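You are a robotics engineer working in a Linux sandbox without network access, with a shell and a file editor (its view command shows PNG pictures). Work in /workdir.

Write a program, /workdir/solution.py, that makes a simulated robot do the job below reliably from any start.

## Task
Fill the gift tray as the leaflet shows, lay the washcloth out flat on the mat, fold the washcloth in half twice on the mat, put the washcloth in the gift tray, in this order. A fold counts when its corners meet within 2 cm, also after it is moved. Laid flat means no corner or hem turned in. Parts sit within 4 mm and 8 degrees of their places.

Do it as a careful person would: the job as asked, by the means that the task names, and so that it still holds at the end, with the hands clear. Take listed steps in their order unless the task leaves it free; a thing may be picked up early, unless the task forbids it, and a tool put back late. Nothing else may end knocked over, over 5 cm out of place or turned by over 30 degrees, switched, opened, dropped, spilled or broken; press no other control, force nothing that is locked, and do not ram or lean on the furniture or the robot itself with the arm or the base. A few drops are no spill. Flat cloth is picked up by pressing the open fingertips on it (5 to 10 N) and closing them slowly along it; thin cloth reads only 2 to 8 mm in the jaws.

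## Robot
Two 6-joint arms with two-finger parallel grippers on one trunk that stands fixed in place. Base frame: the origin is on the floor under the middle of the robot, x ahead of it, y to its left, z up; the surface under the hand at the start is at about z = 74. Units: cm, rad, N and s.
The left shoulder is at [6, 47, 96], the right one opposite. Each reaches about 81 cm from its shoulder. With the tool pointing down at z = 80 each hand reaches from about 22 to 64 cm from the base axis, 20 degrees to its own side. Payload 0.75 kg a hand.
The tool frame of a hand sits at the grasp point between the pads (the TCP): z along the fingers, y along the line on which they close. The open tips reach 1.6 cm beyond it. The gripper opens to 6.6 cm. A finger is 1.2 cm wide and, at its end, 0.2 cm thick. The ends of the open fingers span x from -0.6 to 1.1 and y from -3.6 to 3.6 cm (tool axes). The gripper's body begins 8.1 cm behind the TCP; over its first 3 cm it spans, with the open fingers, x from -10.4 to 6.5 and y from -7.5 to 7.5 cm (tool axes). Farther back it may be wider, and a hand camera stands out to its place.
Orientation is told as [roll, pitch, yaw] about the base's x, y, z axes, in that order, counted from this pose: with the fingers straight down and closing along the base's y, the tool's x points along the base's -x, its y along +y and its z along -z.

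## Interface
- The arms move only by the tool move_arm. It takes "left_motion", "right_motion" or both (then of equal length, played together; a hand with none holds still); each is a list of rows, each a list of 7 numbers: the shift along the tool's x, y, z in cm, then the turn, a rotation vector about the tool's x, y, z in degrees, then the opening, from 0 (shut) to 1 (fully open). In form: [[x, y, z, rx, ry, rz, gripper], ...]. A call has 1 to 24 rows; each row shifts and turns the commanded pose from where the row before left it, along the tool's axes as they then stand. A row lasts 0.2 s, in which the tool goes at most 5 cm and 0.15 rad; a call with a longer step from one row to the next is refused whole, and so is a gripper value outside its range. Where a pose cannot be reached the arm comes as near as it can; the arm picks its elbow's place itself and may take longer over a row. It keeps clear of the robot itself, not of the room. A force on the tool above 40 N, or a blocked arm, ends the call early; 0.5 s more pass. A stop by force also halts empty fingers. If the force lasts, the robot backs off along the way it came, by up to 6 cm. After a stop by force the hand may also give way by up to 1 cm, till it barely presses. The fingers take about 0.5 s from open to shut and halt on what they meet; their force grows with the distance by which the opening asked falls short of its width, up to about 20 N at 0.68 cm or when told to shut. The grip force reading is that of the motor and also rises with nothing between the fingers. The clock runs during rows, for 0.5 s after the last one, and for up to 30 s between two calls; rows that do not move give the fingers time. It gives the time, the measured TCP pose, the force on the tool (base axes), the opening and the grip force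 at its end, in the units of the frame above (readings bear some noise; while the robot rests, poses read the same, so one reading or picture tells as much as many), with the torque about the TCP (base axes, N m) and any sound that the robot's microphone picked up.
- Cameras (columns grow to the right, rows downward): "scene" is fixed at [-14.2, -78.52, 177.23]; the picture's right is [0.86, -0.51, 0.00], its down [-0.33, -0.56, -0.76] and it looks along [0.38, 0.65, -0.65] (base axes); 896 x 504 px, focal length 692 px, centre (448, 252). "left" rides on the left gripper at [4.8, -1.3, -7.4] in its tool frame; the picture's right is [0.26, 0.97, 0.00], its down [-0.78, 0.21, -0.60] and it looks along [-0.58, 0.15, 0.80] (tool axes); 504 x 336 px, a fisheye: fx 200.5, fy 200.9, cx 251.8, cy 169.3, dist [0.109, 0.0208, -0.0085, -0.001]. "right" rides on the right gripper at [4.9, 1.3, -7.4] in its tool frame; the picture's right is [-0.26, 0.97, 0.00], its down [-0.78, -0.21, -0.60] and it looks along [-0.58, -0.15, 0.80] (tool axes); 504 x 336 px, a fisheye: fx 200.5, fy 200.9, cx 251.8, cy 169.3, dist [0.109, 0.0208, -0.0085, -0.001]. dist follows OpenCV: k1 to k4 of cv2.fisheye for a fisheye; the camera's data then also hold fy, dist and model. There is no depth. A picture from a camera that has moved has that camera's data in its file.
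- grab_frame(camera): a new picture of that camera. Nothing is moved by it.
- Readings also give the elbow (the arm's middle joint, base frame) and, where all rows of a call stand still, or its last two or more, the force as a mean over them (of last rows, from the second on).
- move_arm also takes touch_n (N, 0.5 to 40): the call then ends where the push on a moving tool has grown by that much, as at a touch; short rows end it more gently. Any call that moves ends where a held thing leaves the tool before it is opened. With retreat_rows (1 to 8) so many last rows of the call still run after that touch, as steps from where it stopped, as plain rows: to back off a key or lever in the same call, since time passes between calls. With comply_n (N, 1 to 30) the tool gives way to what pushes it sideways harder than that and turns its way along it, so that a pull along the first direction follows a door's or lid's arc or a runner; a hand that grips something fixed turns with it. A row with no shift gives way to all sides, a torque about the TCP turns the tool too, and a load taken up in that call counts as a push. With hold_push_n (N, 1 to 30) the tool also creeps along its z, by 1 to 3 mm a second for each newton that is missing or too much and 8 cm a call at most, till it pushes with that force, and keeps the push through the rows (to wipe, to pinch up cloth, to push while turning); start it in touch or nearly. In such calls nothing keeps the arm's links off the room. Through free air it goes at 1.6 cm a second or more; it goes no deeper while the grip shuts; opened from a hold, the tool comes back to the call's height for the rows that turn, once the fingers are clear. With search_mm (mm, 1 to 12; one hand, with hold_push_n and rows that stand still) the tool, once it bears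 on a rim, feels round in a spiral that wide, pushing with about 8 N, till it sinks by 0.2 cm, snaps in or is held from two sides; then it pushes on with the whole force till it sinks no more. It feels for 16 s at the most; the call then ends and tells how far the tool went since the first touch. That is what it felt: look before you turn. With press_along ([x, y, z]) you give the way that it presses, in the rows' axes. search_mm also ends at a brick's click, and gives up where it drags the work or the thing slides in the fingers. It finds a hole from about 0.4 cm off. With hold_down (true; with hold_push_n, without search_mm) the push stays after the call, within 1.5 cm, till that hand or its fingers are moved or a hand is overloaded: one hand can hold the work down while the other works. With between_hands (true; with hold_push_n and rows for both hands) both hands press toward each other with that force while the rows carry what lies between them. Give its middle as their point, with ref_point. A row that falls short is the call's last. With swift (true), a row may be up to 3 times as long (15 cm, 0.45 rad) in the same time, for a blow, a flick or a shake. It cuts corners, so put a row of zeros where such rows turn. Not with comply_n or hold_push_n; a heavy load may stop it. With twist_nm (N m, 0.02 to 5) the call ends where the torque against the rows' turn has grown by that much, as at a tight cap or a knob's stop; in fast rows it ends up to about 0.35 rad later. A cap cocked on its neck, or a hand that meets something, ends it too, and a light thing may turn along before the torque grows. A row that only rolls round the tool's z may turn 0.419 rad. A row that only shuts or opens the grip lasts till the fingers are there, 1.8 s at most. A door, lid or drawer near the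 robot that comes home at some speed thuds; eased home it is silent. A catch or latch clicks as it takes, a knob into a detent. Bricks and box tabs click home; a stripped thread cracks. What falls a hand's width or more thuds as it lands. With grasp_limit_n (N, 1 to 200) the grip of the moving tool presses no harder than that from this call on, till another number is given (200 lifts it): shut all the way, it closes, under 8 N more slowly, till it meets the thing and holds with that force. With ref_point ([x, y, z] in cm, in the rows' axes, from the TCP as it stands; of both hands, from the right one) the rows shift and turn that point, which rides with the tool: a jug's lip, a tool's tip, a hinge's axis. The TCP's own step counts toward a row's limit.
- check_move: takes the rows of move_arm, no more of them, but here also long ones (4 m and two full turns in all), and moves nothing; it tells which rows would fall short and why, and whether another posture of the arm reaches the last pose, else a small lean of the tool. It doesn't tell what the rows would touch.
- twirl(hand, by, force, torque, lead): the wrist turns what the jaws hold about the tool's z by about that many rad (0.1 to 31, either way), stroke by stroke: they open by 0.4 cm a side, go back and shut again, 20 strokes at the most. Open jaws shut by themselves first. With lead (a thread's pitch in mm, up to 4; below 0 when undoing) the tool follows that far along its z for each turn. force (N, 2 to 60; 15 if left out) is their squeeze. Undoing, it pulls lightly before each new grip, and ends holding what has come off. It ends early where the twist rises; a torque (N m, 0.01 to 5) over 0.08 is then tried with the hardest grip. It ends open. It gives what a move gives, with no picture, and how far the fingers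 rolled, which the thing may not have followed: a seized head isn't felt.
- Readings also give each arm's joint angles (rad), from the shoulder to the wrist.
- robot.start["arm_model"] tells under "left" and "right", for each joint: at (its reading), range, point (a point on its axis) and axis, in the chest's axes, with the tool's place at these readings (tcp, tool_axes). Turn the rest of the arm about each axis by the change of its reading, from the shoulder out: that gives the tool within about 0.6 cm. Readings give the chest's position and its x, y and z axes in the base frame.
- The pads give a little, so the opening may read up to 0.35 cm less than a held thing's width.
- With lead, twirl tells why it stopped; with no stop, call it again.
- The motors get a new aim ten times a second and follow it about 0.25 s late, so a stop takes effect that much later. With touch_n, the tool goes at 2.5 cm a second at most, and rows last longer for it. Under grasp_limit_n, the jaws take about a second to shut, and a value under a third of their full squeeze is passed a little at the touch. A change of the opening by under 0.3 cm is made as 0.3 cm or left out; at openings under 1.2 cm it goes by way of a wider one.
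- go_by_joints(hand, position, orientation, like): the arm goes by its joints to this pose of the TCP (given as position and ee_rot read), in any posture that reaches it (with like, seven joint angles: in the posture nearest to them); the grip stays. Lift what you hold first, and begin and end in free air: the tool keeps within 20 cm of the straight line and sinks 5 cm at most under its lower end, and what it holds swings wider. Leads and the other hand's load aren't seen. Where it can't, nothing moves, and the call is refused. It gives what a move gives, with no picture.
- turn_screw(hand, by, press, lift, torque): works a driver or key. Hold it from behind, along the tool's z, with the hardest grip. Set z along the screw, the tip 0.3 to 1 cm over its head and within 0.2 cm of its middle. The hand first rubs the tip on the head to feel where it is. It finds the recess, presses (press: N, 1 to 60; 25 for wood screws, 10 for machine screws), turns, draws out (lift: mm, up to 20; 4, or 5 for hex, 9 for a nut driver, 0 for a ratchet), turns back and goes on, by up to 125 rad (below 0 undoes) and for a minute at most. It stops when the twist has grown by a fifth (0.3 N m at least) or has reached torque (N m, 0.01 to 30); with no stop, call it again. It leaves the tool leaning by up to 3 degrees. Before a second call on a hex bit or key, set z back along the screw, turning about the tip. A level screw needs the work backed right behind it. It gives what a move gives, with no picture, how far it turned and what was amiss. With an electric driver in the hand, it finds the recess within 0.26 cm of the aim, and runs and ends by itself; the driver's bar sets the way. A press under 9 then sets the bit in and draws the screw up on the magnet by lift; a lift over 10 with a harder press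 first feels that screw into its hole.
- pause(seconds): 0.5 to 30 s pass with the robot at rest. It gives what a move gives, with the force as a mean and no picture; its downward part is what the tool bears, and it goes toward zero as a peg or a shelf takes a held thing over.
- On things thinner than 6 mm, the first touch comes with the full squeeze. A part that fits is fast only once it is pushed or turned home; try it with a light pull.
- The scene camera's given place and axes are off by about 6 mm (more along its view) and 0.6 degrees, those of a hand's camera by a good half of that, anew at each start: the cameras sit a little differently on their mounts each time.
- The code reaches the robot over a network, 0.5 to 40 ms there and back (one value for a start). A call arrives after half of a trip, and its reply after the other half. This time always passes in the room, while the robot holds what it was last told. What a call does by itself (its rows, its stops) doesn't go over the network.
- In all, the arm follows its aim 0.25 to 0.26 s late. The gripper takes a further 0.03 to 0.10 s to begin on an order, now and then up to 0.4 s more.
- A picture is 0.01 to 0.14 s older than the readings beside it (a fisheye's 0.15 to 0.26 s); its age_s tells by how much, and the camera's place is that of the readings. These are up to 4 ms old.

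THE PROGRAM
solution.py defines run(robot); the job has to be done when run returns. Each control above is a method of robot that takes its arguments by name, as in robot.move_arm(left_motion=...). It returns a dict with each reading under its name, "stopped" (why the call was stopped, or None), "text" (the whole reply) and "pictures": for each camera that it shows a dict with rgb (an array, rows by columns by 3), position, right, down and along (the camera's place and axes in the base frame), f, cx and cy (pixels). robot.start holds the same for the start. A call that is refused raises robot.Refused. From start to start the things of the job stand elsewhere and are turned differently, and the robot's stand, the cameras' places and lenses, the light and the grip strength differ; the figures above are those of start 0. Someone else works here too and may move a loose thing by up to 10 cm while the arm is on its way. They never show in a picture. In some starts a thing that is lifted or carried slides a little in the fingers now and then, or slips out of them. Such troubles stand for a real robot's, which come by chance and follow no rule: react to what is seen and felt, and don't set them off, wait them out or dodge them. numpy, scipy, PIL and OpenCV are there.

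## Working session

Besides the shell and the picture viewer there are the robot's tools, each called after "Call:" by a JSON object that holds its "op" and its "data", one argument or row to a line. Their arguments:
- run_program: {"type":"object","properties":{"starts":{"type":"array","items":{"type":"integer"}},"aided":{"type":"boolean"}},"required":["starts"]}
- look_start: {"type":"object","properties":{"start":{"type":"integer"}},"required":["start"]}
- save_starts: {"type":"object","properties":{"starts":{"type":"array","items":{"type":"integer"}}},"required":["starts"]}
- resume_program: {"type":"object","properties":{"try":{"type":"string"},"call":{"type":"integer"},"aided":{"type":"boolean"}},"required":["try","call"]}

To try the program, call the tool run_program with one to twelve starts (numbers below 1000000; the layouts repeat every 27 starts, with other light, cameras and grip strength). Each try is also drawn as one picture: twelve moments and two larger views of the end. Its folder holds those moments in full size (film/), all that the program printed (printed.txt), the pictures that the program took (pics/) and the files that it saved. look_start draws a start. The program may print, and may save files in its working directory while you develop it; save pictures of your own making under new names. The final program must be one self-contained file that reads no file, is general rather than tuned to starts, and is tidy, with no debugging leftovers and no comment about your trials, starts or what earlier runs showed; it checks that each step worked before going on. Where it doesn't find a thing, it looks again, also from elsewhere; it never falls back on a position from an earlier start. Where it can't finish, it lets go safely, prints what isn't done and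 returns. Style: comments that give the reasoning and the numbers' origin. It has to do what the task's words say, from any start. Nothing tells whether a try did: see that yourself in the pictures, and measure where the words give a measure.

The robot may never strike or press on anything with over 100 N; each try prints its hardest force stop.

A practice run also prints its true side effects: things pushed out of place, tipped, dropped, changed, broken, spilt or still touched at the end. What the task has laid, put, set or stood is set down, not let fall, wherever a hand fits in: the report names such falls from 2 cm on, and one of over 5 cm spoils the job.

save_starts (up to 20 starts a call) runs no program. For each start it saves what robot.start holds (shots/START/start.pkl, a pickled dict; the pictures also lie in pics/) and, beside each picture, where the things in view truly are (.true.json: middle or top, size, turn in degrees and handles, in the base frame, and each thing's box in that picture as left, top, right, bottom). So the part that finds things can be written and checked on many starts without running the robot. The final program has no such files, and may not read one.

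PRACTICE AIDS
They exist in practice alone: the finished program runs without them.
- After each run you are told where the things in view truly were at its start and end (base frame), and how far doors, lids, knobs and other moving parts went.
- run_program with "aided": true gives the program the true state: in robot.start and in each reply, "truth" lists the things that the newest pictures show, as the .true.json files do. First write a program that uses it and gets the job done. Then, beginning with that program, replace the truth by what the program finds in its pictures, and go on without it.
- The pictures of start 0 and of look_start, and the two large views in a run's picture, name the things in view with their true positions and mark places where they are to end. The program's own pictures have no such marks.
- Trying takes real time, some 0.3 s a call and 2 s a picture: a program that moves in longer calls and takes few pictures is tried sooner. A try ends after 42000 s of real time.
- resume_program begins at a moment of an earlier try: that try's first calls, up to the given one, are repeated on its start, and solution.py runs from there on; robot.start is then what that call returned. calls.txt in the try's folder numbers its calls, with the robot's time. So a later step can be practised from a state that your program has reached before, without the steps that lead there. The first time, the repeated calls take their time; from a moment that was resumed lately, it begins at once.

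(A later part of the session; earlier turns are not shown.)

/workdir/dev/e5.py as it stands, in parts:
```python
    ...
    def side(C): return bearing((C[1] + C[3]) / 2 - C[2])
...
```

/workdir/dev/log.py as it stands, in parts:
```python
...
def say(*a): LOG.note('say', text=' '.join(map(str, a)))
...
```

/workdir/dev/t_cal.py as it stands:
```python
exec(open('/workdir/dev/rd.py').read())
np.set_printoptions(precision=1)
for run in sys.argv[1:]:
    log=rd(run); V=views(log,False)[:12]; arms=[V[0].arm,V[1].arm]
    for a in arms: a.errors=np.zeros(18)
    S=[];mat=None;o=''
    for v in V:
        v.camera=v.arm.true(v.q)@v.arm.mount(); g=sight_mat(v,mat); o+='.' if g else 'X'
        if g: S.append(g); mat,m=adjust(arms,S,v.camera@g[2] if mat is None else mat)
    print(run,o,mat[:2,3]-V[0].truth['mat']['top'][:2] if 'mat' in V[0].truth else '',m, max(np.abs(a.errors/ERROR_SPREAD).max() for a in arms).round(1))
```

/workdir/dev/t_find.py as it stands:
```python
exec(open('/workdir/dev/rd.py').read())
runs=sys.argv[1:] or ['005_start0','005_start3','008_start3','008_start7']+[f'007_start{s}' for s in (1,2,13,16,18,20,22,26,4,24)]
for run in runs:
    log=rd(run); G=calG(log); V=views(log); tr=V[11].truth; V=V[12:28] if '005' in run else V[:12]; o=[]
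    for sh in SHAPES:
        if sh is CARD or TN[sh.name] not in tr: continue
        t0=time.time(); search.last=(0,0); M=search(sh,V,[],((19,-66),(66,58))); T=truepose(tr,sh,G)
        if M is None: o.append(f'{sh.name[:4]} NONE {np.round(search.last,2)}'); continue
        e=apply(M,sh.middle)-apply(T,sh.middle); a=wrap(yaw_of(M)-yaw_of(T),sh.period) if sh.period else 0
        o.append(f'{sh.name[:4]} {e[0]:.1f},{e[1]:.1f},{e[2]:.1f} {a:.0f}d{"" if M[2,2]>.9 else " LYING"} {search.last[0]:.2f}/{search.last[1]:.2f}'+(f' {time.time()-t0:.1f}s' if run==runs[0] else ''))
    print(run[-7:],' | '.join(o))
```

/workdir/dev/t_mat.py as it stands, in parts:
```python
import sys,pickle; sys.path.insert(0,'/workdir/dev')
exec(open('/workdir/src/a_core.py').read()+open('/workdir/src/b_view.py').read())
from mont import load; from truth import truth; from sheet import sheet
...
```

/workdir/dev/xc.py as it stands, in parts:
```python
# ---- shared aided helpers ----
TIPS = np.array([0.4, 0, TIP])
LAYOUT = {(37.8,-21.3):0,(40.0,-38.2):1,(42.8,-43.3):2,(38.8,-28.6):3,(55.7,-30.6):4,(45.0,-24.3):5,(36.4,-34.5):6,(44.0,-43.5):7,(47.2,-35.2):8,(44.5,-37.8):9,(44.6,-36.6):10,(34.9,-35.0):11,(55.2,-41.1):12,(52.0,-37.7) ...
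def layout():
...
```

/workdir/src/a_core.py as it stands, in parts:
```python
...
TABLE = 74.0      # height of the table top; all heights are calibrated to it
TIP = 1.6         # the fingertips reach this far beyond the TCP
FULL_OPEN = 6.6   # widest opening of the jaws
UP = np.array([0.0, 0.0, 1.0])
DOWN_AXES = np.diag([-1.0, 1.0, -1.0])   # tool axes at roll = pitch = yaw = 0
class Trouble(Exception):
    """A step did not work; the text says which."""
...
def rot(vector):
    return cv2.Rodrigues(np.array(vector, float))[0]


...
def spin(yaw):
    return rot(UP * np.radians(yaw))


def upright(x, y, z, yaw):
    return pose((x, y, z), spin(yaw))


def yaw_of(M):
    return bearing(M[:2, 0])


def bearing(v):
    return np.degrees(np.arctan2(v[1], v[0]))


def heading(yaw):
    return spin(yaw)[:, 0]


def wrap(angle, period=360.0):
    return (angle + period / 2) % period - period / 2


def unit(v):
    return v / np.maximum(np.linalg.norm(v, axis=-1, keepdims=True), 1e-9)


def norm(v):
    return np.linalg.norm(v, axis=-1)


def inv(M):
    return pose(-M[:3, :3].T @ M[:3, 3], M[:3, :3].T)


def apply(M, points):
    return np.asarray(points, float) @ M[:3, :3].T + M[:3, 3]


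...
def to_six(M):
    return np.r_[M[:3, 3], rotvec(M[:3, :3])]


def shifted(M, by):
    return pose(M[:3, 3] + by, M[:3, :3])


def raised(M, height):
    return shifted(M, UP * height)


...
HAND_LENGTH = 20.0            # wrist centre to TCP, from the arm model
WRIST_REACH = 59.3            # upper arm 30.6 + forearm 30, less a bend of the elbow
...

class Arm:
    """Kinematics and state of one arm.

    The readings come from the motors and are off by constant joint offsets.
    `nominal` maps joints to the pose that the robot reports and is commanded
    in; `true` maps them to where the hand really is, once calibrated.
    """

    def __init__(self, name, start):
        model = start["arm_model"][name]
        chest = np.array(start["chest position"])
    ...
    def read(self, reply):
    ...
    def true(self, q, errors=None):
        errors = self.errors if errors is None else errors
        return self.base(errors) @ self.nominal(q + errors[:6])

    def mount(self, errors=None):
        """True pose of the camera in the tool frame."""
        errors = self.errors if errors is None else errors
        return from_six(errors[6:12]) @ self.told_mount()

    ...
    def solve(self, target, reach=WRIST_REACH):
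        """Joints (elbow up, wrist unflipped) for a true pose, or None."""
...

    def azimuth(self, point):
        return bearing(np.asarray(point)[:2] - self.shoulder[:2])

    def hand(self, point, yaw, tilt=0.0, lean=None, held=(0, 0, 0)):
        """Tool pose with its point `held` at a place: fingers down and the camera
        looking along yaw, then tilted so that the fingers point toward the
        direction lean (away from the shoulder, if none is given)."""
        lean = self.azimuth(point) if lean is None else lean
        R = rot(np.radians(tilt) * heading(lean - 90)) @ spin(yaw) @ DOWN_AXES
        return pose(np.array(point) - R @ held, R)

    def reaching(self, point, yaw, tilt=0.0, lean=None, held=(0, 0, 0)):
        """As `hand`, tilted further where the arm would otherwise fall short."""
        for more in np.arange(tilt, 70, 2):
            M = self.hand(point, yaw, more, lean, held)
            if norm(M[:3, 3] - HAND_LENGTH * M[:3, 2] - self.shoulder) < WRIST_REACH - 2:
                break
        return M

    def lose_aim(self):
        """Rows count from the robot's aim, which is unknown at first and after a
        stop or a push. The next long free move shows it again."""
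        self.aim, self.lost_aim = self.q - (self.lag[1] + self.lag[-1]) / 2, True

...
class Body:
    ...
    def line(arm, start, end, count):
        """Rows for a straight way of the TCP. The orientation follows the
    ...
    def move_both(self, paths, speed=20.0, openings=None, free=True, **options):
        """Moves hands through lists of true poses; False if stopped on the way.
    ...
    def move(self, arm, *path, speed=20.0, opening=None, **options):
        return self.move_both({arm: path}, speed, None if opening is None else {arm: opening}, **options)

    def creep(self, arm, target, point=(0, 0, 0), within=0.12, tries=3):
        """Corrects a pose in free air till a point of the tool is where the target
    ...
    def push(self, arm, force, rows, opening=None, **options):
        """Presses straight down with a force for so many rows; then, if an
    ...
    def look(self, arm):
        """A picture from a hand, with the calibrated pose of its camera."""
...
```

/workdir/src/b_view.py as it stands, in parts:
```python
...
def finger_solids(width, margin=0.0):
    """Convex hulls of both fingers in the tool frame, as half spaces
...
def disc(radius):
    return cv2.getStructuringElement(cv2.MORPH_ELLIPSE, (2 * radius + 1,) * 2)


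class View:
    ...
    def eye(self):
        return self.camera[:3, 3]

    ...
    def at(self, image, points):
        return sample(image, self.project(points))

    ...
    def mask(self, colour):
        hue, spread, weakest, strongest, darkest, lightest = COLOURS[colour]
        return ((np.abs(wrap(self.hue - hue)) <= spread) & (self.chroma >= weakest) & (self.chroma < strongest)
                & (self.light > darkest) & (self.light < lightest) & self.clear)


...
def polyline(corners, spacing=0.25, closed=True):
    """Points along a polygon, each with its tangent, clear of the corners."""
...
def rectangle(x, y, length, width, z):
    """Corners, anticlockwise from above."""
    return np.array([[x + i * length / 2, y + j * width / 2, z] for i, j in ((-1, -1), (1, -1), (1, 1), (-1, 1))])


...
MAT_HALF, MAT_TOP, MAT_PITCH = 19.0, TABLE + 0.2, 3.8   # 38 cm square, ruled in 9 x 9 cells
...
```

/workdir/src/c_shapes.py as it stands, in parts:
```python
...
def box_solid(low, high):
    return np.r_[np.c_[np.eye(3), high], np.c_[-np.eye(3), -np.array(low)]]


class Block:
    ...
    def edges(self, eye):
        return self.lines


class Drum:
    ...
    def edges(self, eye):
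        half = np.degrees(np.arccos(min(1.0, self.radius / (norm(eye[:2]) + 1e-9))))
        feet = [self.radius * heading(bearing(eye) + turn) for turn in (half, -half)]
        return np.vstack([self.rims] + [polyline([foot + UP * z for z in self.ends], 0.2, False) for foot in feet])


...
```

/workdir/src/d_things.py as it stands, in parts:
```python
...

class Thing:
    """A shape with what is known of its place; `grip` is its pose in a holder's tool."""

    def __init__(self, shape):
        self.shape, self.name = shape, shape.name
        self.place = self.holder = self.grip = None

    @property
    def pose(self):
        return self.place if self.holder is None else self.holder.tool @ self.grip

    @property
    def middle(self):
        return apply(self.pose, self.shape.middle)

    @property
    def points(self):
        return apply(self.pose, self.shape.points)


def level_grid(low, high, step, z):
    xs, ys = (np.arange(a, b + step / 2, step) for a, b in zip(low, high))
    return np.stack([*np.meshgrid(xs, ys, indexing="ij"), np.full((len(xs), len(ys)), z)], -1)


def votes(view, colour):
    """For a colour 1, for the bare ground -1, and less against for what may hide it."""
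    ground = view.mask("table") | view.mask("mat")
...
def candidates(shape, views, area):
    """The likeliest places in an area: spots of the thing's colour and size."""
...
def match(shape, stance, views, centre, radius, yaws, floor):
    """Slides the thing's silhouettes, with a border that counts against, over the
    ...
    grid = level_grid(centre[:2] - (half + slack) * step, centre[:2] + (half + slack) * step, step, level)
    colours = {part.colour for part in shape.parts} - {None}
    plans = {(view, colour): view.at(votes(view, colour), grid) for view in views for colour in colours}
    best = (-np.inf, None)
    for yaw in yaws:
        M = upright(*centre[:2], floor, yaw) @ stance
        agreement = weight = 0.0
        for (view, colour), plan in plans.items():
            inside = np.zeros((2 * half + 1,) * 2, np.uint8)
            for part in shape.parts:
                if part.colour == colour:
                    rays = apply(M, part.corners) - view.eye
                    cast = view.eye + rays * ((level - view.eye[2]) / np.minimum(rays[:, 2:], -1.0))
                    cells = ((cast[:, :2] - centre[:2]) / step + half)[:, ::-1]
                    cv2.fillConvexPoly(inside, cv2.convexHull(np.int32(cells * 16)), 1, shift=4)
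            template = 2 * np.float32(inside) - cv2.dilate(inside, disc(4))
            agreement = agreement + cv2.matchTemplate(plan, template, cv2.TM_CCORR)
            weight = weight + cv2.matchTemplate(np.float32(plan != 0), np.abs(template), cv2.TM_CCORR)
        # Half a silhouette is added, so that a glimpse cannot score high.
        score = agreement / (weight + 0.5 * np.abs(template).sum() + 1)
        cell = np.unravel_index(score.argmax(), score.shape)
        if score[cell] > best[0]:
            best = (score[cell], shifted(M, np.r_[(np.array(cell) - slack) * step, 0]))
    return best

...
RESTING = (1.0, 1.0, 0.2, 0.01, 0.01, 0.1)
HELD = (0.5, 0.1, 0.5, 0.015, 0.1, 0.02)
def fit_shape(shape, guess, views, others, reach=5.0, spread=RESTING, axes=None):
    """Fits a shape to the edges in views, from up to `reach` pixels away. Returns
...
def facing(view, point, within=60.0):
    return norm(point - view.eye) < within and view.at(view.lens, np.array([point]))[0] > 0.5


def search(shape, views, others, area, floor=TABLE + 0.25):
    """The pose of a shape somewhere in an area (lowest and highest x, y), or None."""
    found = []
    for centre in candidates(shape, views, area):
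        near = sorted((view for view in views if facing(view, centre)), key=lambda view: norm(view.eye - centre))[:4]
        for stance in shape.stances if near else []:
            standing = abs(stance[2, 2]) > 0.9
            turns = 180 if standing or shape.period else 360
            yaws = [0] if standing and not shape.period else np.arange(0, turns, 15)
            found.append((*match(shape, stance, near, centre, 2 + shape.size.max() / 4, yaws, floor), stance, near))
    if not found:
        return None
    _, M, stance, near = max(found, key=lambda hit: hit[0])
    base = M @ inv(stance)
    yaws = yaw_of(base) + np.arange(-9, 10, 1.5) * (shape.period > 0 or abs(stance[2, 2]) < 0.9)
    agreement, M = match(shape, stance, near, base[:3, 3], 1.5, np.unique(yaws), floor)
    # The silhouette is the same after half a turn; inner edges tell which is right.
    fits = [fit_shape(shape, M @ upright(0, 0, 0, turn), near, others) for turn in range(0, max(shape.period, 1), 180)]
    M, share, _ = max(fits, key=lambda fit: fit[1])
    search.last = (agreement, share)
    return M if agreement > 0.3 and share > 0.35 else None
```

```bash
cd /workdir && python3 - <<'E'
s=open('src/d_things.py').read()
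a=s.index('class Thing:'); b=s.index('def level_grid')
s=s[:a]+'''class Thing:
    """A shape and its pose, which rides with its carrier: a thing, a hand or None."""

    def __init__(self, shape):
        self.shape, self.name = shape, shape.name
        self.carrier = self.offset = None

    def settle(self, M, carrier):
        self.carrier, self.offset = carrier, M if carrier is None else inv(carrier.pose) @ M

    def rides_on(self, carrier):
        return self.carrier is carrier or (isinstance(self.carrier, Thing) and self.carrier.rides_on(carrier))

    @property
    def pose(self):
        return self.offset if self.carrier is None else self.carrier.pose @ self.offset

    @property
    def middle(self):
        return apply(self.pose, self.shape.middle)

    @property
    def points(self):
        return apply(self.pose, self.shape.points)


'''+s[b:]
s=s.replace('''            inside = np.zeros((2 * half + 1,) * 2, np.uint8)
            for part in shape.parts:
                if part.colour == colour:
                    rays = apply(M, part.corners) - view.eye
                    cast = view.eye + rays * ((level - view.eye[2]) / np.minimum(rays[:, 2:], -1.0))
                    cells = ((cast[:, :2] - centre[:2]) / step + half)[:, ::-1]
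                    cv2.fillConvexPoly(inside, cv2.convexHull(np.int32(cells * 16)), 1, shift=4)
            template = 2 * np.float32(inside) - cv2.dilate(inside, disc(4))
''','''            own, other = np.zeros((2, 2 * half + 1, 2 * half + 1), np.uint8)
            for part in shape.parts:
                rays = apply(M, part.corners) - view.eye
                cast = view.eye + rays * ((level - view.eye[2]) / np.minimum(rays[:, 2:], -1.0))
                cells = np.int32(16 * ((cast[:, :2] - centre[:2]) / step + half)[:, ::-1])
                cv2.fillConvexPoly(own if part.colour == colour else other, cv2.convexHull(cells), 1, shift=4)
            template = (2 * np.float32(own) - cv2.dilate(own, disc(4))) * (1 - other)
''')
a=s.index('def search(')
s=s[:a]+'''def search(shape, views, others, area, floors=(TABLE + 0.25,)):
    """The pose of a shape somewhere in an area (lowest and highest x, y), or None."""
    hits, fits = [], []
    for centre in candidates(shape, views, area):
        near = sorted((view for view in views if facing(view, centre)), key=lambda view: norm(view.eye - centre))[:4]
        for stance, floor in itertools.product(shape.stances if near else [], floors):
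            turns = 180 if shape.period else 360 * (abs(stance[2, 2]) < 0.9)
            agreement, M = match(shape, stance, near, centre, 2 + shape.size.max() / 4, range(0, max(turns, 1), 15), floor)
            hits.append((agreement, M @ inv(stance), stance, turns, near))
    for _, base, stance, turns, near in sorted(hits, key=lambda hit: -hit[0])[:3]:
        yaws = yaw_of(base) + (np.arange(-9, 10, 1.5) if turns else np.zeros(1))
        agreement, rough = match(shape, stance, near, base[:3, 3], 1.5, yaws, base[2, 3])
        # A silhouette may be the same after half a turn; inner edges tell which is right.
        for turn in range(0, max(shape.period, 1), 180) if agreement > 0.15 else []:
            M, share, _ = fit_shape(shape, rough @ upright(0, 0, 0, turn), near, others)
            fits.append((agreement + share, M))
    # True poses score 0.3 to 0.65 by colour and 0.6 to 0.95 by edges.
    score, M = max(fits, key=lambda fit: fit[0], default=(0, None))
    search.last = (score, 0)
    return M if score > 0.8 else None
'''
open('src/d_things.py','w').write(s)

s=open('src/a_core.py').read()
s=s.replace('''    @property
    def tool(self):
        return self.true(self.q)
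''','''    @property
    def tool(self):
        return self.true(self.q)

    pose = tool
''')
s=s.replace('''    def azimuth(self, point):''','''    def can(self, *poses):
        """Whether all poses are in reach, with the hand clear of the robot's base plate."""
        for M in poses:
            x, y, z = apply(M, HAND_CORNERS).T
            # The arms' own feet stand on the plate and are taller.
            wall = np.where(np.abs(np.abs(y) - abs(self.shoulder[1])) < 12, PLATE_TOP + 6, PLATE_TOP)
            if ((x < PLATE_FRONT) & (z < wall)).any() or self.solve(M, WRIST_REACH - 0.5) is None:
                return False
        return True

    def azimuth(self, point):''')
a=s.index('    def reaching(self'); b=s.index('    def lose_aim')
s=s[:a]+'''    def leaning(self, M, held=(0, 0, 0)):
        """A pose, tilted about a point of the tool as far as the arm needs to reach it."""
        point = apply(M, held)
        for tilt in np.radians(np.arange(0, 70, 2)):
            R = rot(tilt * heading(self.azimuth(point) - 90)) @ M[:3, :3]
            if norm(point - R @ held - HAND_LENGTH * R[:, 2] - self.shoulder) < WRIST_REACH - 1.5:
                break
        return pose(point - R @ held, R)

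    def reaching(self, point, yaw, tilt=0.0, held=(0, 0, 0)):
        return self.leaning(self.hand(point, yaw, tilt, None, held), held)

    def viewing(self, point, distance, yaw, tilt=0.0, ahead=8.0):
        """A pose from which the camera sees a point so many degrees ahead of the
        fingers' direction. The fingers leave -8 to 18 degrees free."""
        for more in range(int(tilt), 75, 3):
            M = self.hand(point, yaw, more)
            sight = rot([0, -np.radians(ahead), 0])[:, 2]
            M[:3, 3] = point - M[:3, :3] @ (distance * sight + self.mount()[:3, 3])
            if self.can(M):
                return M
        return None

'''+s[b:]
s=s.replace('''

class Arm:''','''# The robot keeps these corners of the hand (fingers, rail, camera, back; tool
# axes) off its base plate. They and the limits come from check_move's answers.
HAND_CORNERS = np.array([[x, side * y, z] for side in (1, -1) for x, y, z in (
    (1.5, 3.6, 1.6), (2.2, 4.9, -1.0), (-1.6, 4.9, -1.0), (3.3, 7.4, -4.2), (-3.4, 7.4, -4.2), (6.6, 1.5, -6.4),
    (-9.8, 2.0, -9.5))])
PLATE_FRONT, PLATE_TOP = 18.7, 84.5


class Arm:''',1)
s=s.replace("FULL_OPEN = 6.6 ","TIPS = np.array([0.4, 0.0, TIP])   # the middle between their ends, in the tool frame\nFULL_OPEN = 6.6 ")
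open('src/a_core.py','w').write(s)
s=open('dev/xc.py').read().replace("TIPS = np.array([0.4, 0, TIP])\n","")
open('dev/xc.py','w').write(s)
E
cat > src/e_bench.py <<'E'


# ---------------------------------------------------------------------------
# Looking for things, moving among them, taking them and setting them down
# ---------------------------------------------------------------------------

class Lost(Trouble):
    """A grasp or a placing failed; the hand is empty and the step can be tried anew."""


def hand_solids(width, margin):
    """Fingers and body of a hand; the camera stands out at the body's front."""
    return finger_solids(width, margin) + [
        box_solid((-10.4 - margin, -7.5 - margin, -25), (6.5 + margin, 7.5 + margin, -8.1 + margin)),
        box_solid((2, -3.5, -12), (7.0 + margin, 3.5, -6.5 + margin))]


def inside(points, solids):
    return np.any([(points @ solid[:, :3].T <= solid[:, 3]).all(-1) for solid in solids], axis=0)


def backed(M, distance):
    return M @ pose((0, 0, -distance))


class Grip:
    """A way to hold a thing: the fingertips' place in its frame, the direction
    (yaw) in which the jaws close, what they then read, and a tilt about that line."""

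    def __init__(self, tips, closing, width, opening, tilt=0.0, roll=0.0, cost=0.0):
        R = rot(np.radians(roll) * heading(closing - 90)) @ rot(np.radians(tilt) * heading(closing))
        R = R @ spin(closing - 90) @ DOWN_AXES
        self.tool = pose(tips - R @ TIPS, R)
        self.width, self.opening, self.cost = width, opening, cost


# For each shape: the height of the fingertips above its foot, the direction of
# closing, its width there and the opening. In its place the insert stands 1.1 cm
# above the rim, and the gifts have neighbours along x, but for the soap, which has
# the card along y. The tips end 1.3 cm above the insert, or higher on tall things.
GRIPS = {INSERT: (2.1, 90, 5.8, 6.6), REST: (0.9, 90, 3.2, 5.0), CARD: (4.6, 90, 0.2, 3.0),
         SOAP: (2.9, 0, 6.0, 6.6), CANDLE: (2.9, 90, 4.2, 6.2), BOTTLE: (3.3, 90, 3.2, 5.2), BALM: (3.6, 90, 1.7, 3.8)}


def grips(shape):
    height, closing, width, opening = GRIPS[shape]
    for flip, tilt in itertools.product((0, 180), range(-30, 31, 6)):
        yield Grip(UP * height, closing + flip, width, opening, tilt, cost=abs(tilt))
    if shape is REST:
        # Beside the robot's plate only a hand that leans sideways fits. The rest
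        # is light, and tips into the jaws as they close.
        for flip, roll in itertools.product((0, 180), (-24, -16, 16, 24)):
            yield Grip(UP * 1.4, closing + flip, width, 6.0, roll=roll, cost=40 + abs(roll))


class Bench(Body):
    """The robot with what it knows of its table."""

    def __init__(self, robot):
        super().__init__(robot)
        self.things = {shape: Thing(shape) for shape in (TRAY, INSERT, REST, CARD, SOAP, CANDLE, BOTTLE, BALM)}
        self.mat = None
        self.cloth_points = np.zeros((0, 3))

    def known(self, *but):
        return [thing for thing in self.things.values() if thing.offset is not None and thing not in but]

    def load(self, arm):
        return [thing for thing in self.known() if thing.rides_on(arm)]

    def floor(self, point):
        on_mat = np.abs(apply(inv(self.mat), point)[:2]).max() < MAT_HALF
        return MAT_TOP if on_mat else TABLE

    def other(self, arm):
        return self.right if arm is self.left else self.left

    def nearest(self, point):
        return self.left if point[1] > 0 else self.right

    # ---- moving

    def obstacles(self, *but):
        return np.vstack([np.zeros((0, 3))] + [thing.points for thing in self.known(*but)])

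    @staticmethod
    def clashes(M, solids, points):
        """Whether solids in the tool frame would hold any of the points at the pose M."""
        return inside(apply(inv(M), points[norm(points - M[:3, 3]) < 22]), solids).any()

    def travel(self, arm, goal, opening=None, speed=25.0):
        """Goes up, across and down to a pose, no higher than it takes to clear the
        things on the way: what slips from a low hand does not fall far."""
        self.make_way(self.other(arm), goal)
        load, start = self.load(arm), arm.tool
        solids = hand_solids(max(arm.width, opening or 0), 0.8)
        for thing in load:
            to_thing = inv(thing.pose) @ start
            box = box_solid(thing.shape.low - 0.7, thing.shape.high + 0.7)
            solids.append(np.c_[box[:, :3] @ to_thing[:3, :3], box[:, 3] - box[:, :3] @ to_thing[:3, 3]])
        points = np.vstack([self.obstacles(*load), self.cloth_points])
        lowest = min(start[2, 3], goal[2, 3])
        for z in lowest + np.arange(0, 24):
            ends = [M if z <= M[2, 3] else arm.leaning(raised(M, z - M[2, 3])) for M in (start, goal)]
            joints = [arm.solve(M, WRIST_REACH + 0.7) for M in ends]
            if any(q is None for q in joints):
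                continue
            way = [pose(ends[0][:3, 3] + share * (ends[1] - ends[0])[:3, 3],
                        arm.true(joints[0] + share * (joints[1] - joints[0]))[:3, :3])
                   for share in np.linspace(0, 1, 24)[1:-1]]
            if not any(self.clashes(M, solids, points) or arm.meets_plate(M) for M in way):
                break
        path = [M for M, plain in zip(ends, (start, goal)) if M is not plain] + [goal]
        if not self.move(arm, *path, speed=speed, opening=opening):
            self.check_hold(arm)
            raise Lost(f"the {arm.name} hand was stopped on its way")

    def parking(self, arm):
        return arm.reaching((30, arm.side * 38, 102), -arm.side * 50, 10)

    def make_way(self, arm, goal):
        """Parks a hand if it is within 32 cm of where the other one is going."""
        if arm.side * (arm.tool[1, 3] - goal[1, 3]) < 32 and norm(arm.tool[:3, 3] - self.parking(arm)[:3, 3]) > 3:
            rise = arm.leaning(raised(arm.tool, max(1.0, 92 - arm.tool[2, 3])))
            self.move(arm, *([rise] if arm.can(rise) else []), self.parking(arm), speed=25)

    # ---- looking

    def area(self):
        """The table within reach; it ends 70 cm either side of the mat."""
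        middle = self.mat[1, 3]
        return (19, max(-72, middle - 66)), (68, min(60, middle + 66))

    def survey(self, turn=0.0):
        """Pictures of the whole table, from three heights and distances a side."""
        views = []
        for x, z, tilt in ((26, 103, 0), (37, 104, 4), (45, 102, 16)):
            self.move_both({arm: [arm.reaching((x, arm.side * (31 - turn / 3), z), -arm.side * turn, tilt)]
                            for arm in self.arms}, 25, {arm: FULL_OPEN for arm in self.arms if not self.load(arm)})
            views += [self.look(arm) for arm in self.arms]
        return views

    def views_of(self, arm, point, distance):
        """Pictures of a place from two sides, for depth."""
        views = []
        for turn, ahead in ((-35, 0), (35, 14)):
            M = arm.viewing(point, distance, arm.azimuth(point) + turn, 0, ahead)
            if M is not None:
                aside = shifted(M, heading(arm.azimuth(point) + 90) * turn * distance / 130)
                self.travel(arm, aside if arm.can(aside) else M, None if self.load(arm) else FULL_OPEN)
                views.append(self.look(arm))
        return views

    def spot(self, thing, views, area):
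        """Searches pictures for a thing; True if it is there."""
        floors = [TABLE + 0.25]
        insert = self.things[INSERT]
        if thing.shape in POCKETS and insert.carrier is self.things[TRAY]:
            floors += [insert.pose[2, 3] + INSERT_TOP - depth for depth in (0, POCKET_DEPTH)]
        if thing.shape is CARD:
            floors.append(TABLE + 0.9)   # in its rest
        riders = [other for other in self.known() if other.rides_on(thing)]
        M = search(thing.shape, views, self.known(thing, *riders), area, floors)
        if M is None:
            return False
        if thing.offset is not None and thing.shape.period < 360 and M[2, 2] > 0.9:
            # Of the turns that look alike, the one nearest to the last known is meant.
            change = yaw_of(thing.pose) - yaw_of(M)
            M = M @ upright(0, 0, 0, change - (wrap(change, 180) if thing.shape.period else 0))
        thing.settle(M, self.support(thing, M))
        return True

    def support(self, thing, M):
        """The thing that another one stands in, if any."""
        for shape in (INSERT, REST, TRAY) if thing.shape in POCKETS else (TRAY,) if thing.shape is INSERT else ():
            host = self.things[shape]
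            if host.offset is not None and (np.abs(apply(inv(host.pose), M[:3, 3])[:2]) < shape.size[:2] / 2).all():
                return host
        return None

    def find(self, thing, arm=None):
        """Looks for a thing round its last place, then over the whole table, twice."""
        if thing.offset is not None:
            last = np.r_[thing.middle[:2], TABLE + 2]
            views = self.views_of(arm or self.nearest(last), last, 30)
            low, high = self.area()
            if views and self.spot(thing, views, (np.maximum(last[:2] - 16, low), np.minimum(last[:2] + 16, high))):
                return
        for turn in (0, 60):
            if self.spot(thing, self.survey(turn), self.area()):
                return
        raise Trouble(f"the {thing.name} was not found")

    def refit(self, thing, view, reach=9.0):
        """Corrects a thing's pose by a close picture; False if it is not about there."""
        held = isinstance(thing.carrier, Arm)
        M, share, count = fit_shape(thing.shape, thing.pose, [view], self.known(thing), reach,
                                    *((HELD, view.tool) if held else (RESTING, None)))
        say("refit", thing.name, "held" * held, to_six(inv(thing.pose) @ M) * [1, 1, 1, 57, 57, 57], round(share, 2), count)
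        if share < 0.45 or count < 25:
            return False
        thing.settle(M, thing.carrier)
        return True

    # ---- taking and setting down

    def best_grip(self, arm, thing, *places):
        """The most upright grip that suits all the places, or None."""
        riders = [other for other in self.known() if other.rides_on(thing)]
        points = self.obstacles(thing, *riders)
        choices = []
        for grip in grips(thing.shape):
            tools = [place @ grip.tool for place in places]
            if not all(arm.can(M, backed(M, 4)) for M in tools):
                continue
            if any(self.clashes(M, hand_solids(grip.opening if M is tools[0] else grip.width + 0.8, 0.1), points)
                   for M in tools):
                continue
            # Far from the ends of the wrist's roll there is room to correct.
            choices.append((grip.cost + max(abs(arm.solve(M)[5]) for M in tools), len(choices), grip))
        return min(choices)[2] if choices else None

    def check_hold(self, arm):
        """Raises Lost if the thing in a hand has slipped out."""
        for thing in self.load(arm):
            if thing.carrier is arm and arm.width < 0.5 * GRIPS[thing.shape][2]:
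                thing.settle(thing.pose, None)
                raise Lost(f"the {thing.name} slipped out of the {arm.name} hand")

    def take(self, arm, thing, goal):
        """Grips a thing so that it can be set down at the goal, and lifts it 1 cm."""
        grip = self.best_grip(arm, thing, thing.pose, goal)
        if grip is None:
            raise Trouble(f"the {arm.name} hand has no grip on the {thing.name}")
        top = max(other.points[:, 2].max() for other in self.known() if other is thing or other.rides_on(thing))
        depth = top - apply(thing.pose @ grip.tool, TIPS)[2]
        self.travel(arm, arm.leaning(backed(thing.pose @ grip.tool, depth + 2.0)), grip.opening)
        # The last look comes as late as it can, for the thing may have been moved.
        if not self.refit(thing, self.look(arm)):
            raise Lost(f"the {thing.name} is no longer where it was")
        target = thing.pose @ grip.tool
        self.move(arm, backed(target, depth + 0.7), speed=10)
        self.creep(arm, backed(target, depth + 0.5), TIPS, 0.15, 2)
        self.move(arm, target, speed=7, free=False)
        say("take", thing.name, apply(inv(target), apply(arm.tool, TIPS)) - TIPS, arm.force)
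        if abs(arm.tool[2, 3] - target[2, 3]) < 0.6:
            self.grip(arm, 0)
            say("width", arm.width, arm.squeeze)
            # The pads give by up to 0.35 cm.
            if max(grip.width - 0.5, grip.width / 3) < arm.width < grip.width + 0.25:
                # Closing centres the thing between the pads, and squares it to them.
                slide = (inv(arm.tool) @ target)[:3, 3] * (1, 0, 1)
                thing.settle(arm.tool @ pose(slide) @ inv(grip.tool), arm)
                self.move(arm, raised(target, 1.0), speed=8)
                self.check_hold(arm)
                return
            self.grip(arm, grip.opening)
        self.move(arm, backed(target, depth + 2.0), speed=10)
        raise Lost(f"the {arm.name} hand missed the {thing.name}")

    def let_go(self, arm, thing, carrier):
        """Opens the jaws by no more than neighbours allow, and backs off."""
        thing.settle(thing.pose, carrier)
        self.grip(arm, min(arm.width + 1.4, FULL_OPEN))
        top = max(other.points[:, 2].max() for other in self.known() if other is thing or other.rides_on(thing))
        self.move(arm, backed(arm.tool, top - apply(arm.tool, TIPS)[2] + 2.5), speed=12)

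    def hover(self, arm, thing, goal):
        """Carries a thing to a pose and sees how it now sits in the jaws."""
        self.travel(arm, goal @ inv(thing.offset), speed=18)
        view = self.look(arm)
        self.check_hold(arm)
        self.refit(thing, view) or self.refit(thing, view, 25.0)
        return view

    def set_down(self, arm, thing, goal):
        self.hover(arm, thing, raised(goal, 1.5))
        self.move(arm, raised(goal, -0.1) @ inv(thing.offset), speed=6, free=False)
        say("set down", thing.name, to_six(inv(goal) @ thing.pose), arm.force)
        self.check_hold(arm)
        self.let_go(arm, thing, None)
        thing.settle(upright(*thing.pose[:2, 3], goal[2, 3], yaw_of(thing.pose)), None)

    def fit_in(self, arm, thing, host, seat, depth):
        """Lowers a held thing into its seat (a pose in the host), so deep below a rim."""
        def tool_for(height):
            return host.pose @ raised(seat, height) @ inv(thing.offset)

        def height():
            return (inv(host.pose @ seat) @ thing.pose)[2, 3]

        for attempt in range(6):
            view = self.hover(arm, thing, host.pose @ raised(seat, depth + 1.0))
            if not self.refit(host, view):
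                self.find(host, arm)
                continue
            foot = thing.offset[:3, 3]
            self.move(arm, tool_for(depth + 0.45), speed=5)
            self.creep(arm, tool_for(depth + 0.3), foot, 0.09, 3)
            say("over", to_six(inv(host.pose @ seat) @ thing.pose) * [1, 1, 1, 57, 57, 57], arm.force)
            self.move(arm, tool_for(depth - 0.9), speed=3, free=False)
            say("down", to_six(inv(host.pose @ seat) @ thing.pose) * [1, 1, 1, 57, 57, 57], arm.force)
            if height() > depth - 0.45:
                self.look(arm)
                reply = self.push(arm, 8, 4, search_mm=4)
                say("search", to_six(inv(host.pose @ seat) @ thing.pose) * [1, 1, 1, 57, 57, 57], arm.force,
                    [line for line in reply["text"].split("\n") if "search" in line or "felt" in line or "first touch" in line])
            elif height() > 0.2:
                self.move(arm, raised(arm.tool, -height() - 0.1), speed=4, free=False)
                say("seat", to_six(inv(host.pose @ seat) @ thing.pose) * [1, 1, 1, 57, 57, 57], arm.force)
                if height() > 0.3:
                    self.push(arm, 8, 4)
            self.check_hold(arm)
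            if height() < 0.5:
                self.look(arm)
                self.let_go(arm, thing, host)
                thing.settle(host.pose @ seat, host)
                return
            self.move(arm, raised(arm.tool, depth + 1.0 - height()), speed=6)
        raise Trouble(f"the {thing.name} would not go into the {host.name}")

    def persist(self, thing, step, tries=5):
        """Runs a step on a thing; after a failed grasp it finds the thing and starts over."""
        for _ in range(tries):
            try:
                return step()
            except Lost as reason:
                say("LOST", reason)
                if not isinstance(thing.carrier, Arm):
                    self.find(thing)
        raise Trouble(f"the {thing.name} could not be handled")
E
python3 - <<'E'
s=open('/workdir/src/a_core.py').read()
a=s.index('    def can(self'); b=s.index('    def azimuth')
s=s[:a]+'''    def meets_plate(self, M):
        x, y, z = apply(M, HAND_CORNERS).T
        # The arms' own feet stand on the plate and are taller.
        wall = np.where(np.abs(np.abs(y) - abs(self.shoulder[1])) < 12, PLATE_TOP + 6, PLATE_TOP)
        return ((x < PLATE_FRONT) & (z < wall)).any()

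    def can(self, *poses):
        return not any(self.meets_plate(M) or self.solve(M, WRIST_REACH - 0.5) is None for M in poses)

'''+s[b:]
open('/workdir/src/a_core.py','w').write(s)
E
cat > src/f_tray.py <<'E'


# ---------------------------------------------------------------------------
# Filling the tray
# ---------------------------------------------------------------------------

GIFTS = (SOAP, CANDLE, BOTTLE, BALM)
CLOTH_PLACE = np.array([0.0, -3.3, TRAY_FLOOR])   # the middle of the tray's free part


def seat_of(shape):
    return BAY if shape is INSERT else pose((*POCKETS[shape], INSERT_TOP - POCKET_DEPTH))


class Packer(Bench):
    """Steps 1 to 5 of the leaflet."""

    def take_stock(self, views):
        """Finds all the rigid things, and the room that the cloth takes."""
        views = self.survey() + views
        low, high = self.area()
        tray, rest, card = (self.things[shape] for shape in (TRAY, REST, CARD))
        for shape in (TRAY, INSERT) + GIFTS:
            if not self.spot(self.things[shape], views, (low, high)):
                self.find(self.things[shape])
        # The tray looks the same from both ends, but the gifts leave the insert's bay free.
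        if np.mean([apply(inv(tray.pose), self.things[shape].middle)[1] for shape in GIFTS]) > 0:
            places = {shape: self.things[shape].pose for shape in GIFTS}
            tray.settle(tray.pose @ upright(0, 0, 0, 180), None)
            for shape, place in places.items():
                self.things[shape].settle(place, self.things[shape].carrier)
        for shape in GIFTS:
            self.face(self.things[shape], yaw_of(tray.pose))
        # The rest is of the tray's wood, so it is sought beside the tray.
        if not self.spot(rest, views, ((low[0], tray.points[:, 1].max() + 2), high)):
            self.find(rest)
        # The card stands 0.8 cm above the rest's foot, with its print (its -y) to the front.
        self.face(rest, -90)
        card.settle(rest.pose @ pose((0, 0, 0.8)), rest)
        self.cloth_points = cloth_hull(views, (low, high), self.known())

    @staticmethod
    def face(thing, yaw):
        """Of the turns of a standing thing that look alike, takes the nearest to a yaw."""
        if thing.pose[2, 2] > 0.9:
            change = yaw - yaw_of(thing.pose)
            turn = change - (wrap(change, thing.shape.period) if thing.shape.period else 0)
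            thing.settle(thing.pose @ upright(0, 0, 0, turn), thing.carrier)

    def tray_shift(self):
        """The least shift that takes the tray off the mat and brings all that is to be
        done in it within easy reach, but no nearer to the leaflet behind the mat."""
        tray, arm = self.things[TRAY].pose, self.right
        outline = apply(tray, TRAY.edges(None)[::3, :3])
        work = apply(tray, [(-8.3, 10.2, 0), (8.3, 10.2, 0), (-5, -8, 0), (5, -8, 0)])
        shifts = level_grid((-14, -24), (10, 8), 1.0, 0.0).reshape(-1, 3)
        for shift in shifts[np.argsort(norm(shifts))]:
            off_mat = np.abs(apply(inv(self.mat), outline + shift)[:, :2]).max(1).min() > MAT_HALF + 1
            in_reach = norm((work + shift - arm.shoulder)[:, :2]).max() < 55 and (work + shift)[:, 0].min() > 27
            if off_mat and in_reach and outline[:, 0].max() + shift[0] <= max(56, outline[:, 0].max()):
                return shift
        return np.zeros(3)

    def clear_mat(self):
        """Draws the tray aside by its wall, if it is in the way or out of reach."""
        tray, arm = self.things[TRAY], self.right
        shift = self.tray_shift()
        say("tray shift", shift)
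        if norm(shift) < 1.5:
            return
        shift = shift + unit(shift)   # the arm trails, and the tray may turn a little
        points, way = self.obstacles(tray), tray.pose[:3, :3].T @ unit(shift)
        choices = []
        for *point, dx, dy, _ in polyline(rectangle(0, 0, 20.6, 27.0, TRAY_RIM - 1.2), 0.5):
            beside_stop = abs(point[1] - 6.9) < 2
            if beside_stop or min(10.3 - abs(point[0]), 13.5 - abs(point[1]), key=lambda gap: gap < 0.1) < 2:
                continue
            for flip in (90, 270):
                grip = Grip(np.array(point), bearing((dx, dy)) + flip, 0.6, 2.6)
                M = tray.pose @ grip.tool
                # Drawn along a line through its middle, the tray does not turn.
                cost = abs(np.cross(point, way)[2]) + 3 * (point @ way < 0) + abs(wrap(yaw_of(M) - 180)) / 200
                choices.append((cost, len(choices), grip, M))
        for _, _, grip, M in sorted(choices):
            if arm.can(M, backed(M, 4), shifted(M, shift)) and not self.clashes(M, hand_solids(grip.opening, 0.3), points):
                break
        else:
            raise Trouble("the tray cannot be drawn off the mat")
        self.travel(arm, backed(M, 7), grip.opening)
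        if not self.refit(tray, self.look(arm)):
            raise Lost("the tray is no longer where it was")
        M = tray.pose @ grip.tool
        self.move(arm, backed(M, 2), M, speed=8)
        self.grip(arm, 0)
        if 0.3 < arm.width < 0.9:
            self.move(arm, shifted(M, shift), speed=6, free=False)
            tray.settle(shifted(tray.pose, (arm.tool - M)[:3, 3] * (1, 1, 0)), None)
        self.grip(arm, grip.opening)
        self.move(arm, arm.leaning(backed(arm.tool, 9)), speed=12)
        self.find(tray, arm)
        if norm(self.tray_shift()) > 2.5:
            raise Lost("the tray is not yet clear of the mat")

    def push_out(self, insert, goal):
        """Pushes the insert away from the robot's plate, beside which no hand can close
        on it. Both fingers bear on its long side, leaning so that the hand stays clear."""
        arm = self.left
        way = unit(goal[:3, 3] - insert.pose[:3, 3])
        behind = insert.pose[:3, 3] - way * (INSERT.size[1] / 2 + 1.0) + UP * 2.0
        M = arm.hand(behind, bearing(way), 30, bearing(-way), TIPS)
        self.travel(arm, raised(M, 5), FULL_OPEN)
        if not self.refit(insert, self.look(arm)):
            raise Lost("the insert is no longer where it was")
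        M = shifted(M, (insert.pose[:3, 3] - way * (INSERT.size[1] / 2 + 1.0) + UP * 2.0) - behind)
        end = shifted(M, (goal[:3, 3] - insert.pose[:3, 3]) @ way * way)
        self.move(arm, shifted(M, UP * 2 - way * 0.6), shifted(M, -way * 0.6), shifted(end, way * 0.4), speed=5, free=False)
        self.move(arm, shifted(end, UP * 5 - way * 0.5), speed=10)
        insert.settle(goal, None)
        self.find(insert, arm)

    def free_at(self, thing, place, margin):
        """Whether a thing would stand there with so much room round it."""
        riders = [other for other in self.known() if other.rides_on(thing)]
        points = apply(inv(place), np.vstack([self.obstacles(thing, *riders), self.cloth_points]))
        return not (np.abs(points[:, :2]) < thing.shape.size[:2] / 2 + margin).all(1).any()

    def meeting_place(self, thing, takes):
        """A free place between the arms where the left hand can set a thing down
        and `takes` says that the right hand can go on with it."""
        places = [upright(x, y, 0, yaw) for x in range(28, 43, 2) for y in range(-14, 9, 2)
                  for yaw in yaw_of(thing.pose) + np.array([0, 30, -30, 60, -60, 90])]
        def stretch(place):
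            turned = abs(wrap(yaw_of(place) - yaw_of(thing.pose))) / 60
            return max(norm((place[:3, 3] - arm.shoulder)[:2]) for arm in self.arms) + turned + 8 / (place[0, 3] - 26)
        for place in sorted(places, key=stretch):
            place = raised(place, self.floor(place[:3, 3]))
            if self.free_at(thing, place, 3.5) and takes(place) and self.best_grip(self.left, thing, thing.pose, place):
                return place
        raise Trouble(f"there is no free place to hand the {thing.name} over")

    def carry(self, arm, thing, goal):
        if thing.carrier is not arm:
            self.take(arm, thing, goal)
        self.set_down(arm, thing, goal)

    def bring_card(self):
        """The card cannot stand alone, so the left hand brings it in its rest."""
        rest, card = self.things[REST], self.things[CARD]
        goal = self.things[TRAY].pose @ BAY @ seat_of(CARD)
        def takes(place):
            return self.best_grip(self.right, card, place @ card.offset, goal)
        if card.carrier is rest and not takes(rest.pose):
            if self.rest_home is None:
                self.rest_home = rest.pose
            self.carry(self.left, rest, self.meeting_place(rest, takes))

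    def bring_insert(self):
        insert, goal = self.things[INSERT], self.things[TRAY].pose @ BAY
        def takes(place):
            return self.best_grip(self.right, insert, place, goal)
        if takes(insert.pose):
            return
        if insert.carrier is not self.left and not self.best_grip(self.left, insert, insert.pose):
            outward = insert.pose[:3, 1] * np.sign(insert.pose[0, 1])
            place = shifted(insert.pose, outward * max(0.0, 27.3 - insert.pose[0, 3]))
            if not (self.free_at(insert, place, 0.8) and self.best_grip(self.left, insert, place)):
                self.persist(self.things[REST], self.bring_card)
            if not self.best_grip(self.left, insert, insert.pose):
                self.push_out(insert, place)
        self.carry(self.left, insert, self.meeting_place(insert, takes))

    def seated(self, shape, views):
        """Whether pictures show a part within 3 mm and 6 degrees of its seat."""
        thing, host = self.things[shape], self.things[TRAY if shape is INSERT else INSERT]
        seat = host.pose @ seat_of(shape)
        M, share, _ = fit_shape(shape, seat, views, self.known(thing), 6.0, (0.5, 0.5, 0.3, 0.05, 0.05, 0.1))
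        miss = to_six(inv(seat) @ M)
        say("seated", shape.name, miss * [1, 1, 1, 57, 57, 57], round(share, 2))
        return share > 0.4 and norm(miss[:2]) < 0.3 and abs(miss[2]) < 0.45 and norm(miss[3:]) < np.radians(6)

    def pack(self, shape):
        """Takes a part with the right hand and puts it into its seat."""
        arm, thing, host = self.right, self.things[shape], self.things[TRAY if shape is INSERT else INSERT]
        if thing.carrier is not arm:
            self.take(arm, thing, host.pose @ seat_of(shape))
        self.fit_in(arm, thing, host, seat_of(shape), TRAY_RIM - TRAY_FLOOR if shape is INSERT else POCKET_DEPTH)
        view = self.look(arm)
        self.refit(host, view)
        if not self.seated(shape, [view]) and not self.seated(shape, self.views_of(arm, thing.middle, 22)):
            raise Lost(f"the {thing.name} is not in its seat")

    def return_rest(self):
        """Puts the rest back within 3 cm of where it stood, farther out if the plate needs it."""
        rest = self.things[REST]
        if self.rest_home is not None:
            home = shifted(self.rest_home, (np.clip(27 - self.rest_home[0, 3], 0, 3), 0, 0))
            self.carry(self.left, rest, home)

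    def fill_tray(self):
        things = self.things
        self.rest_home = None
        self.persist(things[TRAY], self.clear_mat)
        self.persist(things[INSERT], lambda: (self.bring_insert(), self.pack(INSERT)))
        self.persist(things[REST], self.bring_card)
        for shape in (CARD,) + GIFTS:
            self.persist(things[shape], lambda: self.pack(shape))
        self.persist(things[REST], self.return_rest)
E
cat > src/g_cloth.py <<'E'


def cloth_hull(views, area, things):
    """Points that all pictures show as cloth: the room that it may take."""
    layers = []
    for z in TABLE + np.array([0.5, 2.0, 3.5, 5.0]):
        grid = level_grid(*area, 1.0, z)
        seen, cloth = (sum(view.at(image(view), grid) for view in views) for image in
                       (lambda view: view.clear, lambda view: view.mask("cloth")))
        layers.append(grid[(seen > 1.5) & (cloth > 0.7 * seen)])
    return np.vstack(layers)
E
python3 dev/t_find.py 005_start3 008_start7 007_start2 007_start18 007_start22 007_start4; python3 dev/t_cal.py 007_start2 007_start16 007_start4 007_start24 008_start7 006_start2 2>&1 | cut -c1-150
```

```text
_start3 tray 0.1,0.1,0.0 0d 1.54/0.00 0.4s | inse -0.1,0.0,0.1 -0d 1.55/0.00 0.6s | cand 0.0,0.1,-0.1 0d 1.42/0.00 0.6s | bott 0.0,0.1,-0.0 0d 1.20/0.00 0.5s | lip  0.1,0.1,0.0 0d 1.08/0.00 0.9s | soap 0.1,0.1,-0.1 0d LYING 1.19/0.00 0.9s | card -0.0,-0.1,0.0 0d 1.22/0.00 0.6s
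_start7 tray 0.1,0.1,-0.1 -0d 1.38/0.00 | inse -0.0,0.0,-0.1 0d 1.42/0.00 | cand -0.0,0.1,-0.2 0d LYING 1.35/0.00 | bott -0.1,0.1,-0.1 0d 1.11/0.00 | lip  -0.1,0.0,-0.3 0d 0.89/0.00 | soap 0.0,-0.1,-0.2 -0d 1.17/0.00 | card 0.0,-0.0,-0.1 -0d 1.25/0.00
_start2 tray 0.0,0.1,-0.1 0d 1.40/0.00 | inse -0.0,0.0,-0.0 0d 1.42/0.00 | cand 0.2,-0.1,-0.3 0d 1.40/0.00 | bott 0.0,0.1,-0.1 0d 1.19/0.00 | lip  -0.0,0.1,-0.2 0d 1.27/0.00 | soap 0.1,-0.1,-0.4 0d 1.29/0.00 | card -0.0,0.0,-0.0 -0d 1.22/0.00
start18 tray -0.0,0.1,-0.0 -1d 1.49/0.00 | inse -0.0,-0.1,-0.0 0d 1.44/0.00 | cand -0.1,0.1,-0.0 0d 1.40/0.00 | bott 0.1,0.0,-0.2 0d 1.19/0.00 | lip  -0.0,0.1,-0.0 0d 1.33/0.00 | soap 0.1,0.1,-0.2 -1d 1.27/0.00 | card -0.1,0.0,0.0 0d 1.41/0.00
start22 tray 0.0,0.1,-0.1 0d 1.44/0.00 | inse -0.0,-0.0,0.0 0d 1.41/0.00 | cand -0.0,0.1,-0.1 0d LYING 1.45/0.00 | bott -0.0,0.1,-0.0 0d 1.06/0.00 | lip  -0.0,0.1,-0.0 0d 1.20/0.00 | soap 0.0,0.1,-0.2 1d 1.21/0.00 | card 0.0,0.0,0.0 -0d 1.30/0.00
_start4 tray -0.1,0.0,0.0 0d 1.32/0.00 | inse -0.0,-0.0,-0.0 -0d 1.53/0.00 | cand 0.0,0.1,-0.1 0d 1.37/0.00 | bott -0.0,0.1,-0.1 0d 1.03/0.00 | lip  0.0,0.1,-0.1 0d 1.21/0.00 | soap -0.0,0.0,-0.1 -1d 1.39/0.00 | card -0.1,-0.1,0.0 -0d 1.34/0.00
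007_start2 ............ [0.1 0.2] [1.1 1.1 1.3 0.6 1.6 1.2 1.3 0.7 1.4 0.9 1.3 0.9] 1.6
007_start16 .......X.... [ 0.1 -0. ] [2.  1.2 0.8 1.1 1.  0.9 1.3 2.2 0.8 1.4 0.5] 1.4
007_start4 ............ [0.5 0.2] [1.2 1.5 1.1 0.9 1.3 0.9 1.7 1.2 1.2 0.8 1.5 2.1] 1.2
007_start24 ............ [0.3 0.1] [1.1 1.2 0.9 0.9 1.1 0.8 1.5 0.7 1.6 0.5 1.4 1.2] 2.3
008_start7 ............ [-0.  0.] [1.4 1.3 1.5 1.1 1.5 0.7 2.1 1.6 2.4 2.4 2.  0.9] 1.5
006_start2 ............ [0.1 0.2] [1.3 1.  1.1 0.7 1.8 1.2 2.1 1.9 1.3 1.4 1.3 0.8] 1.6
```

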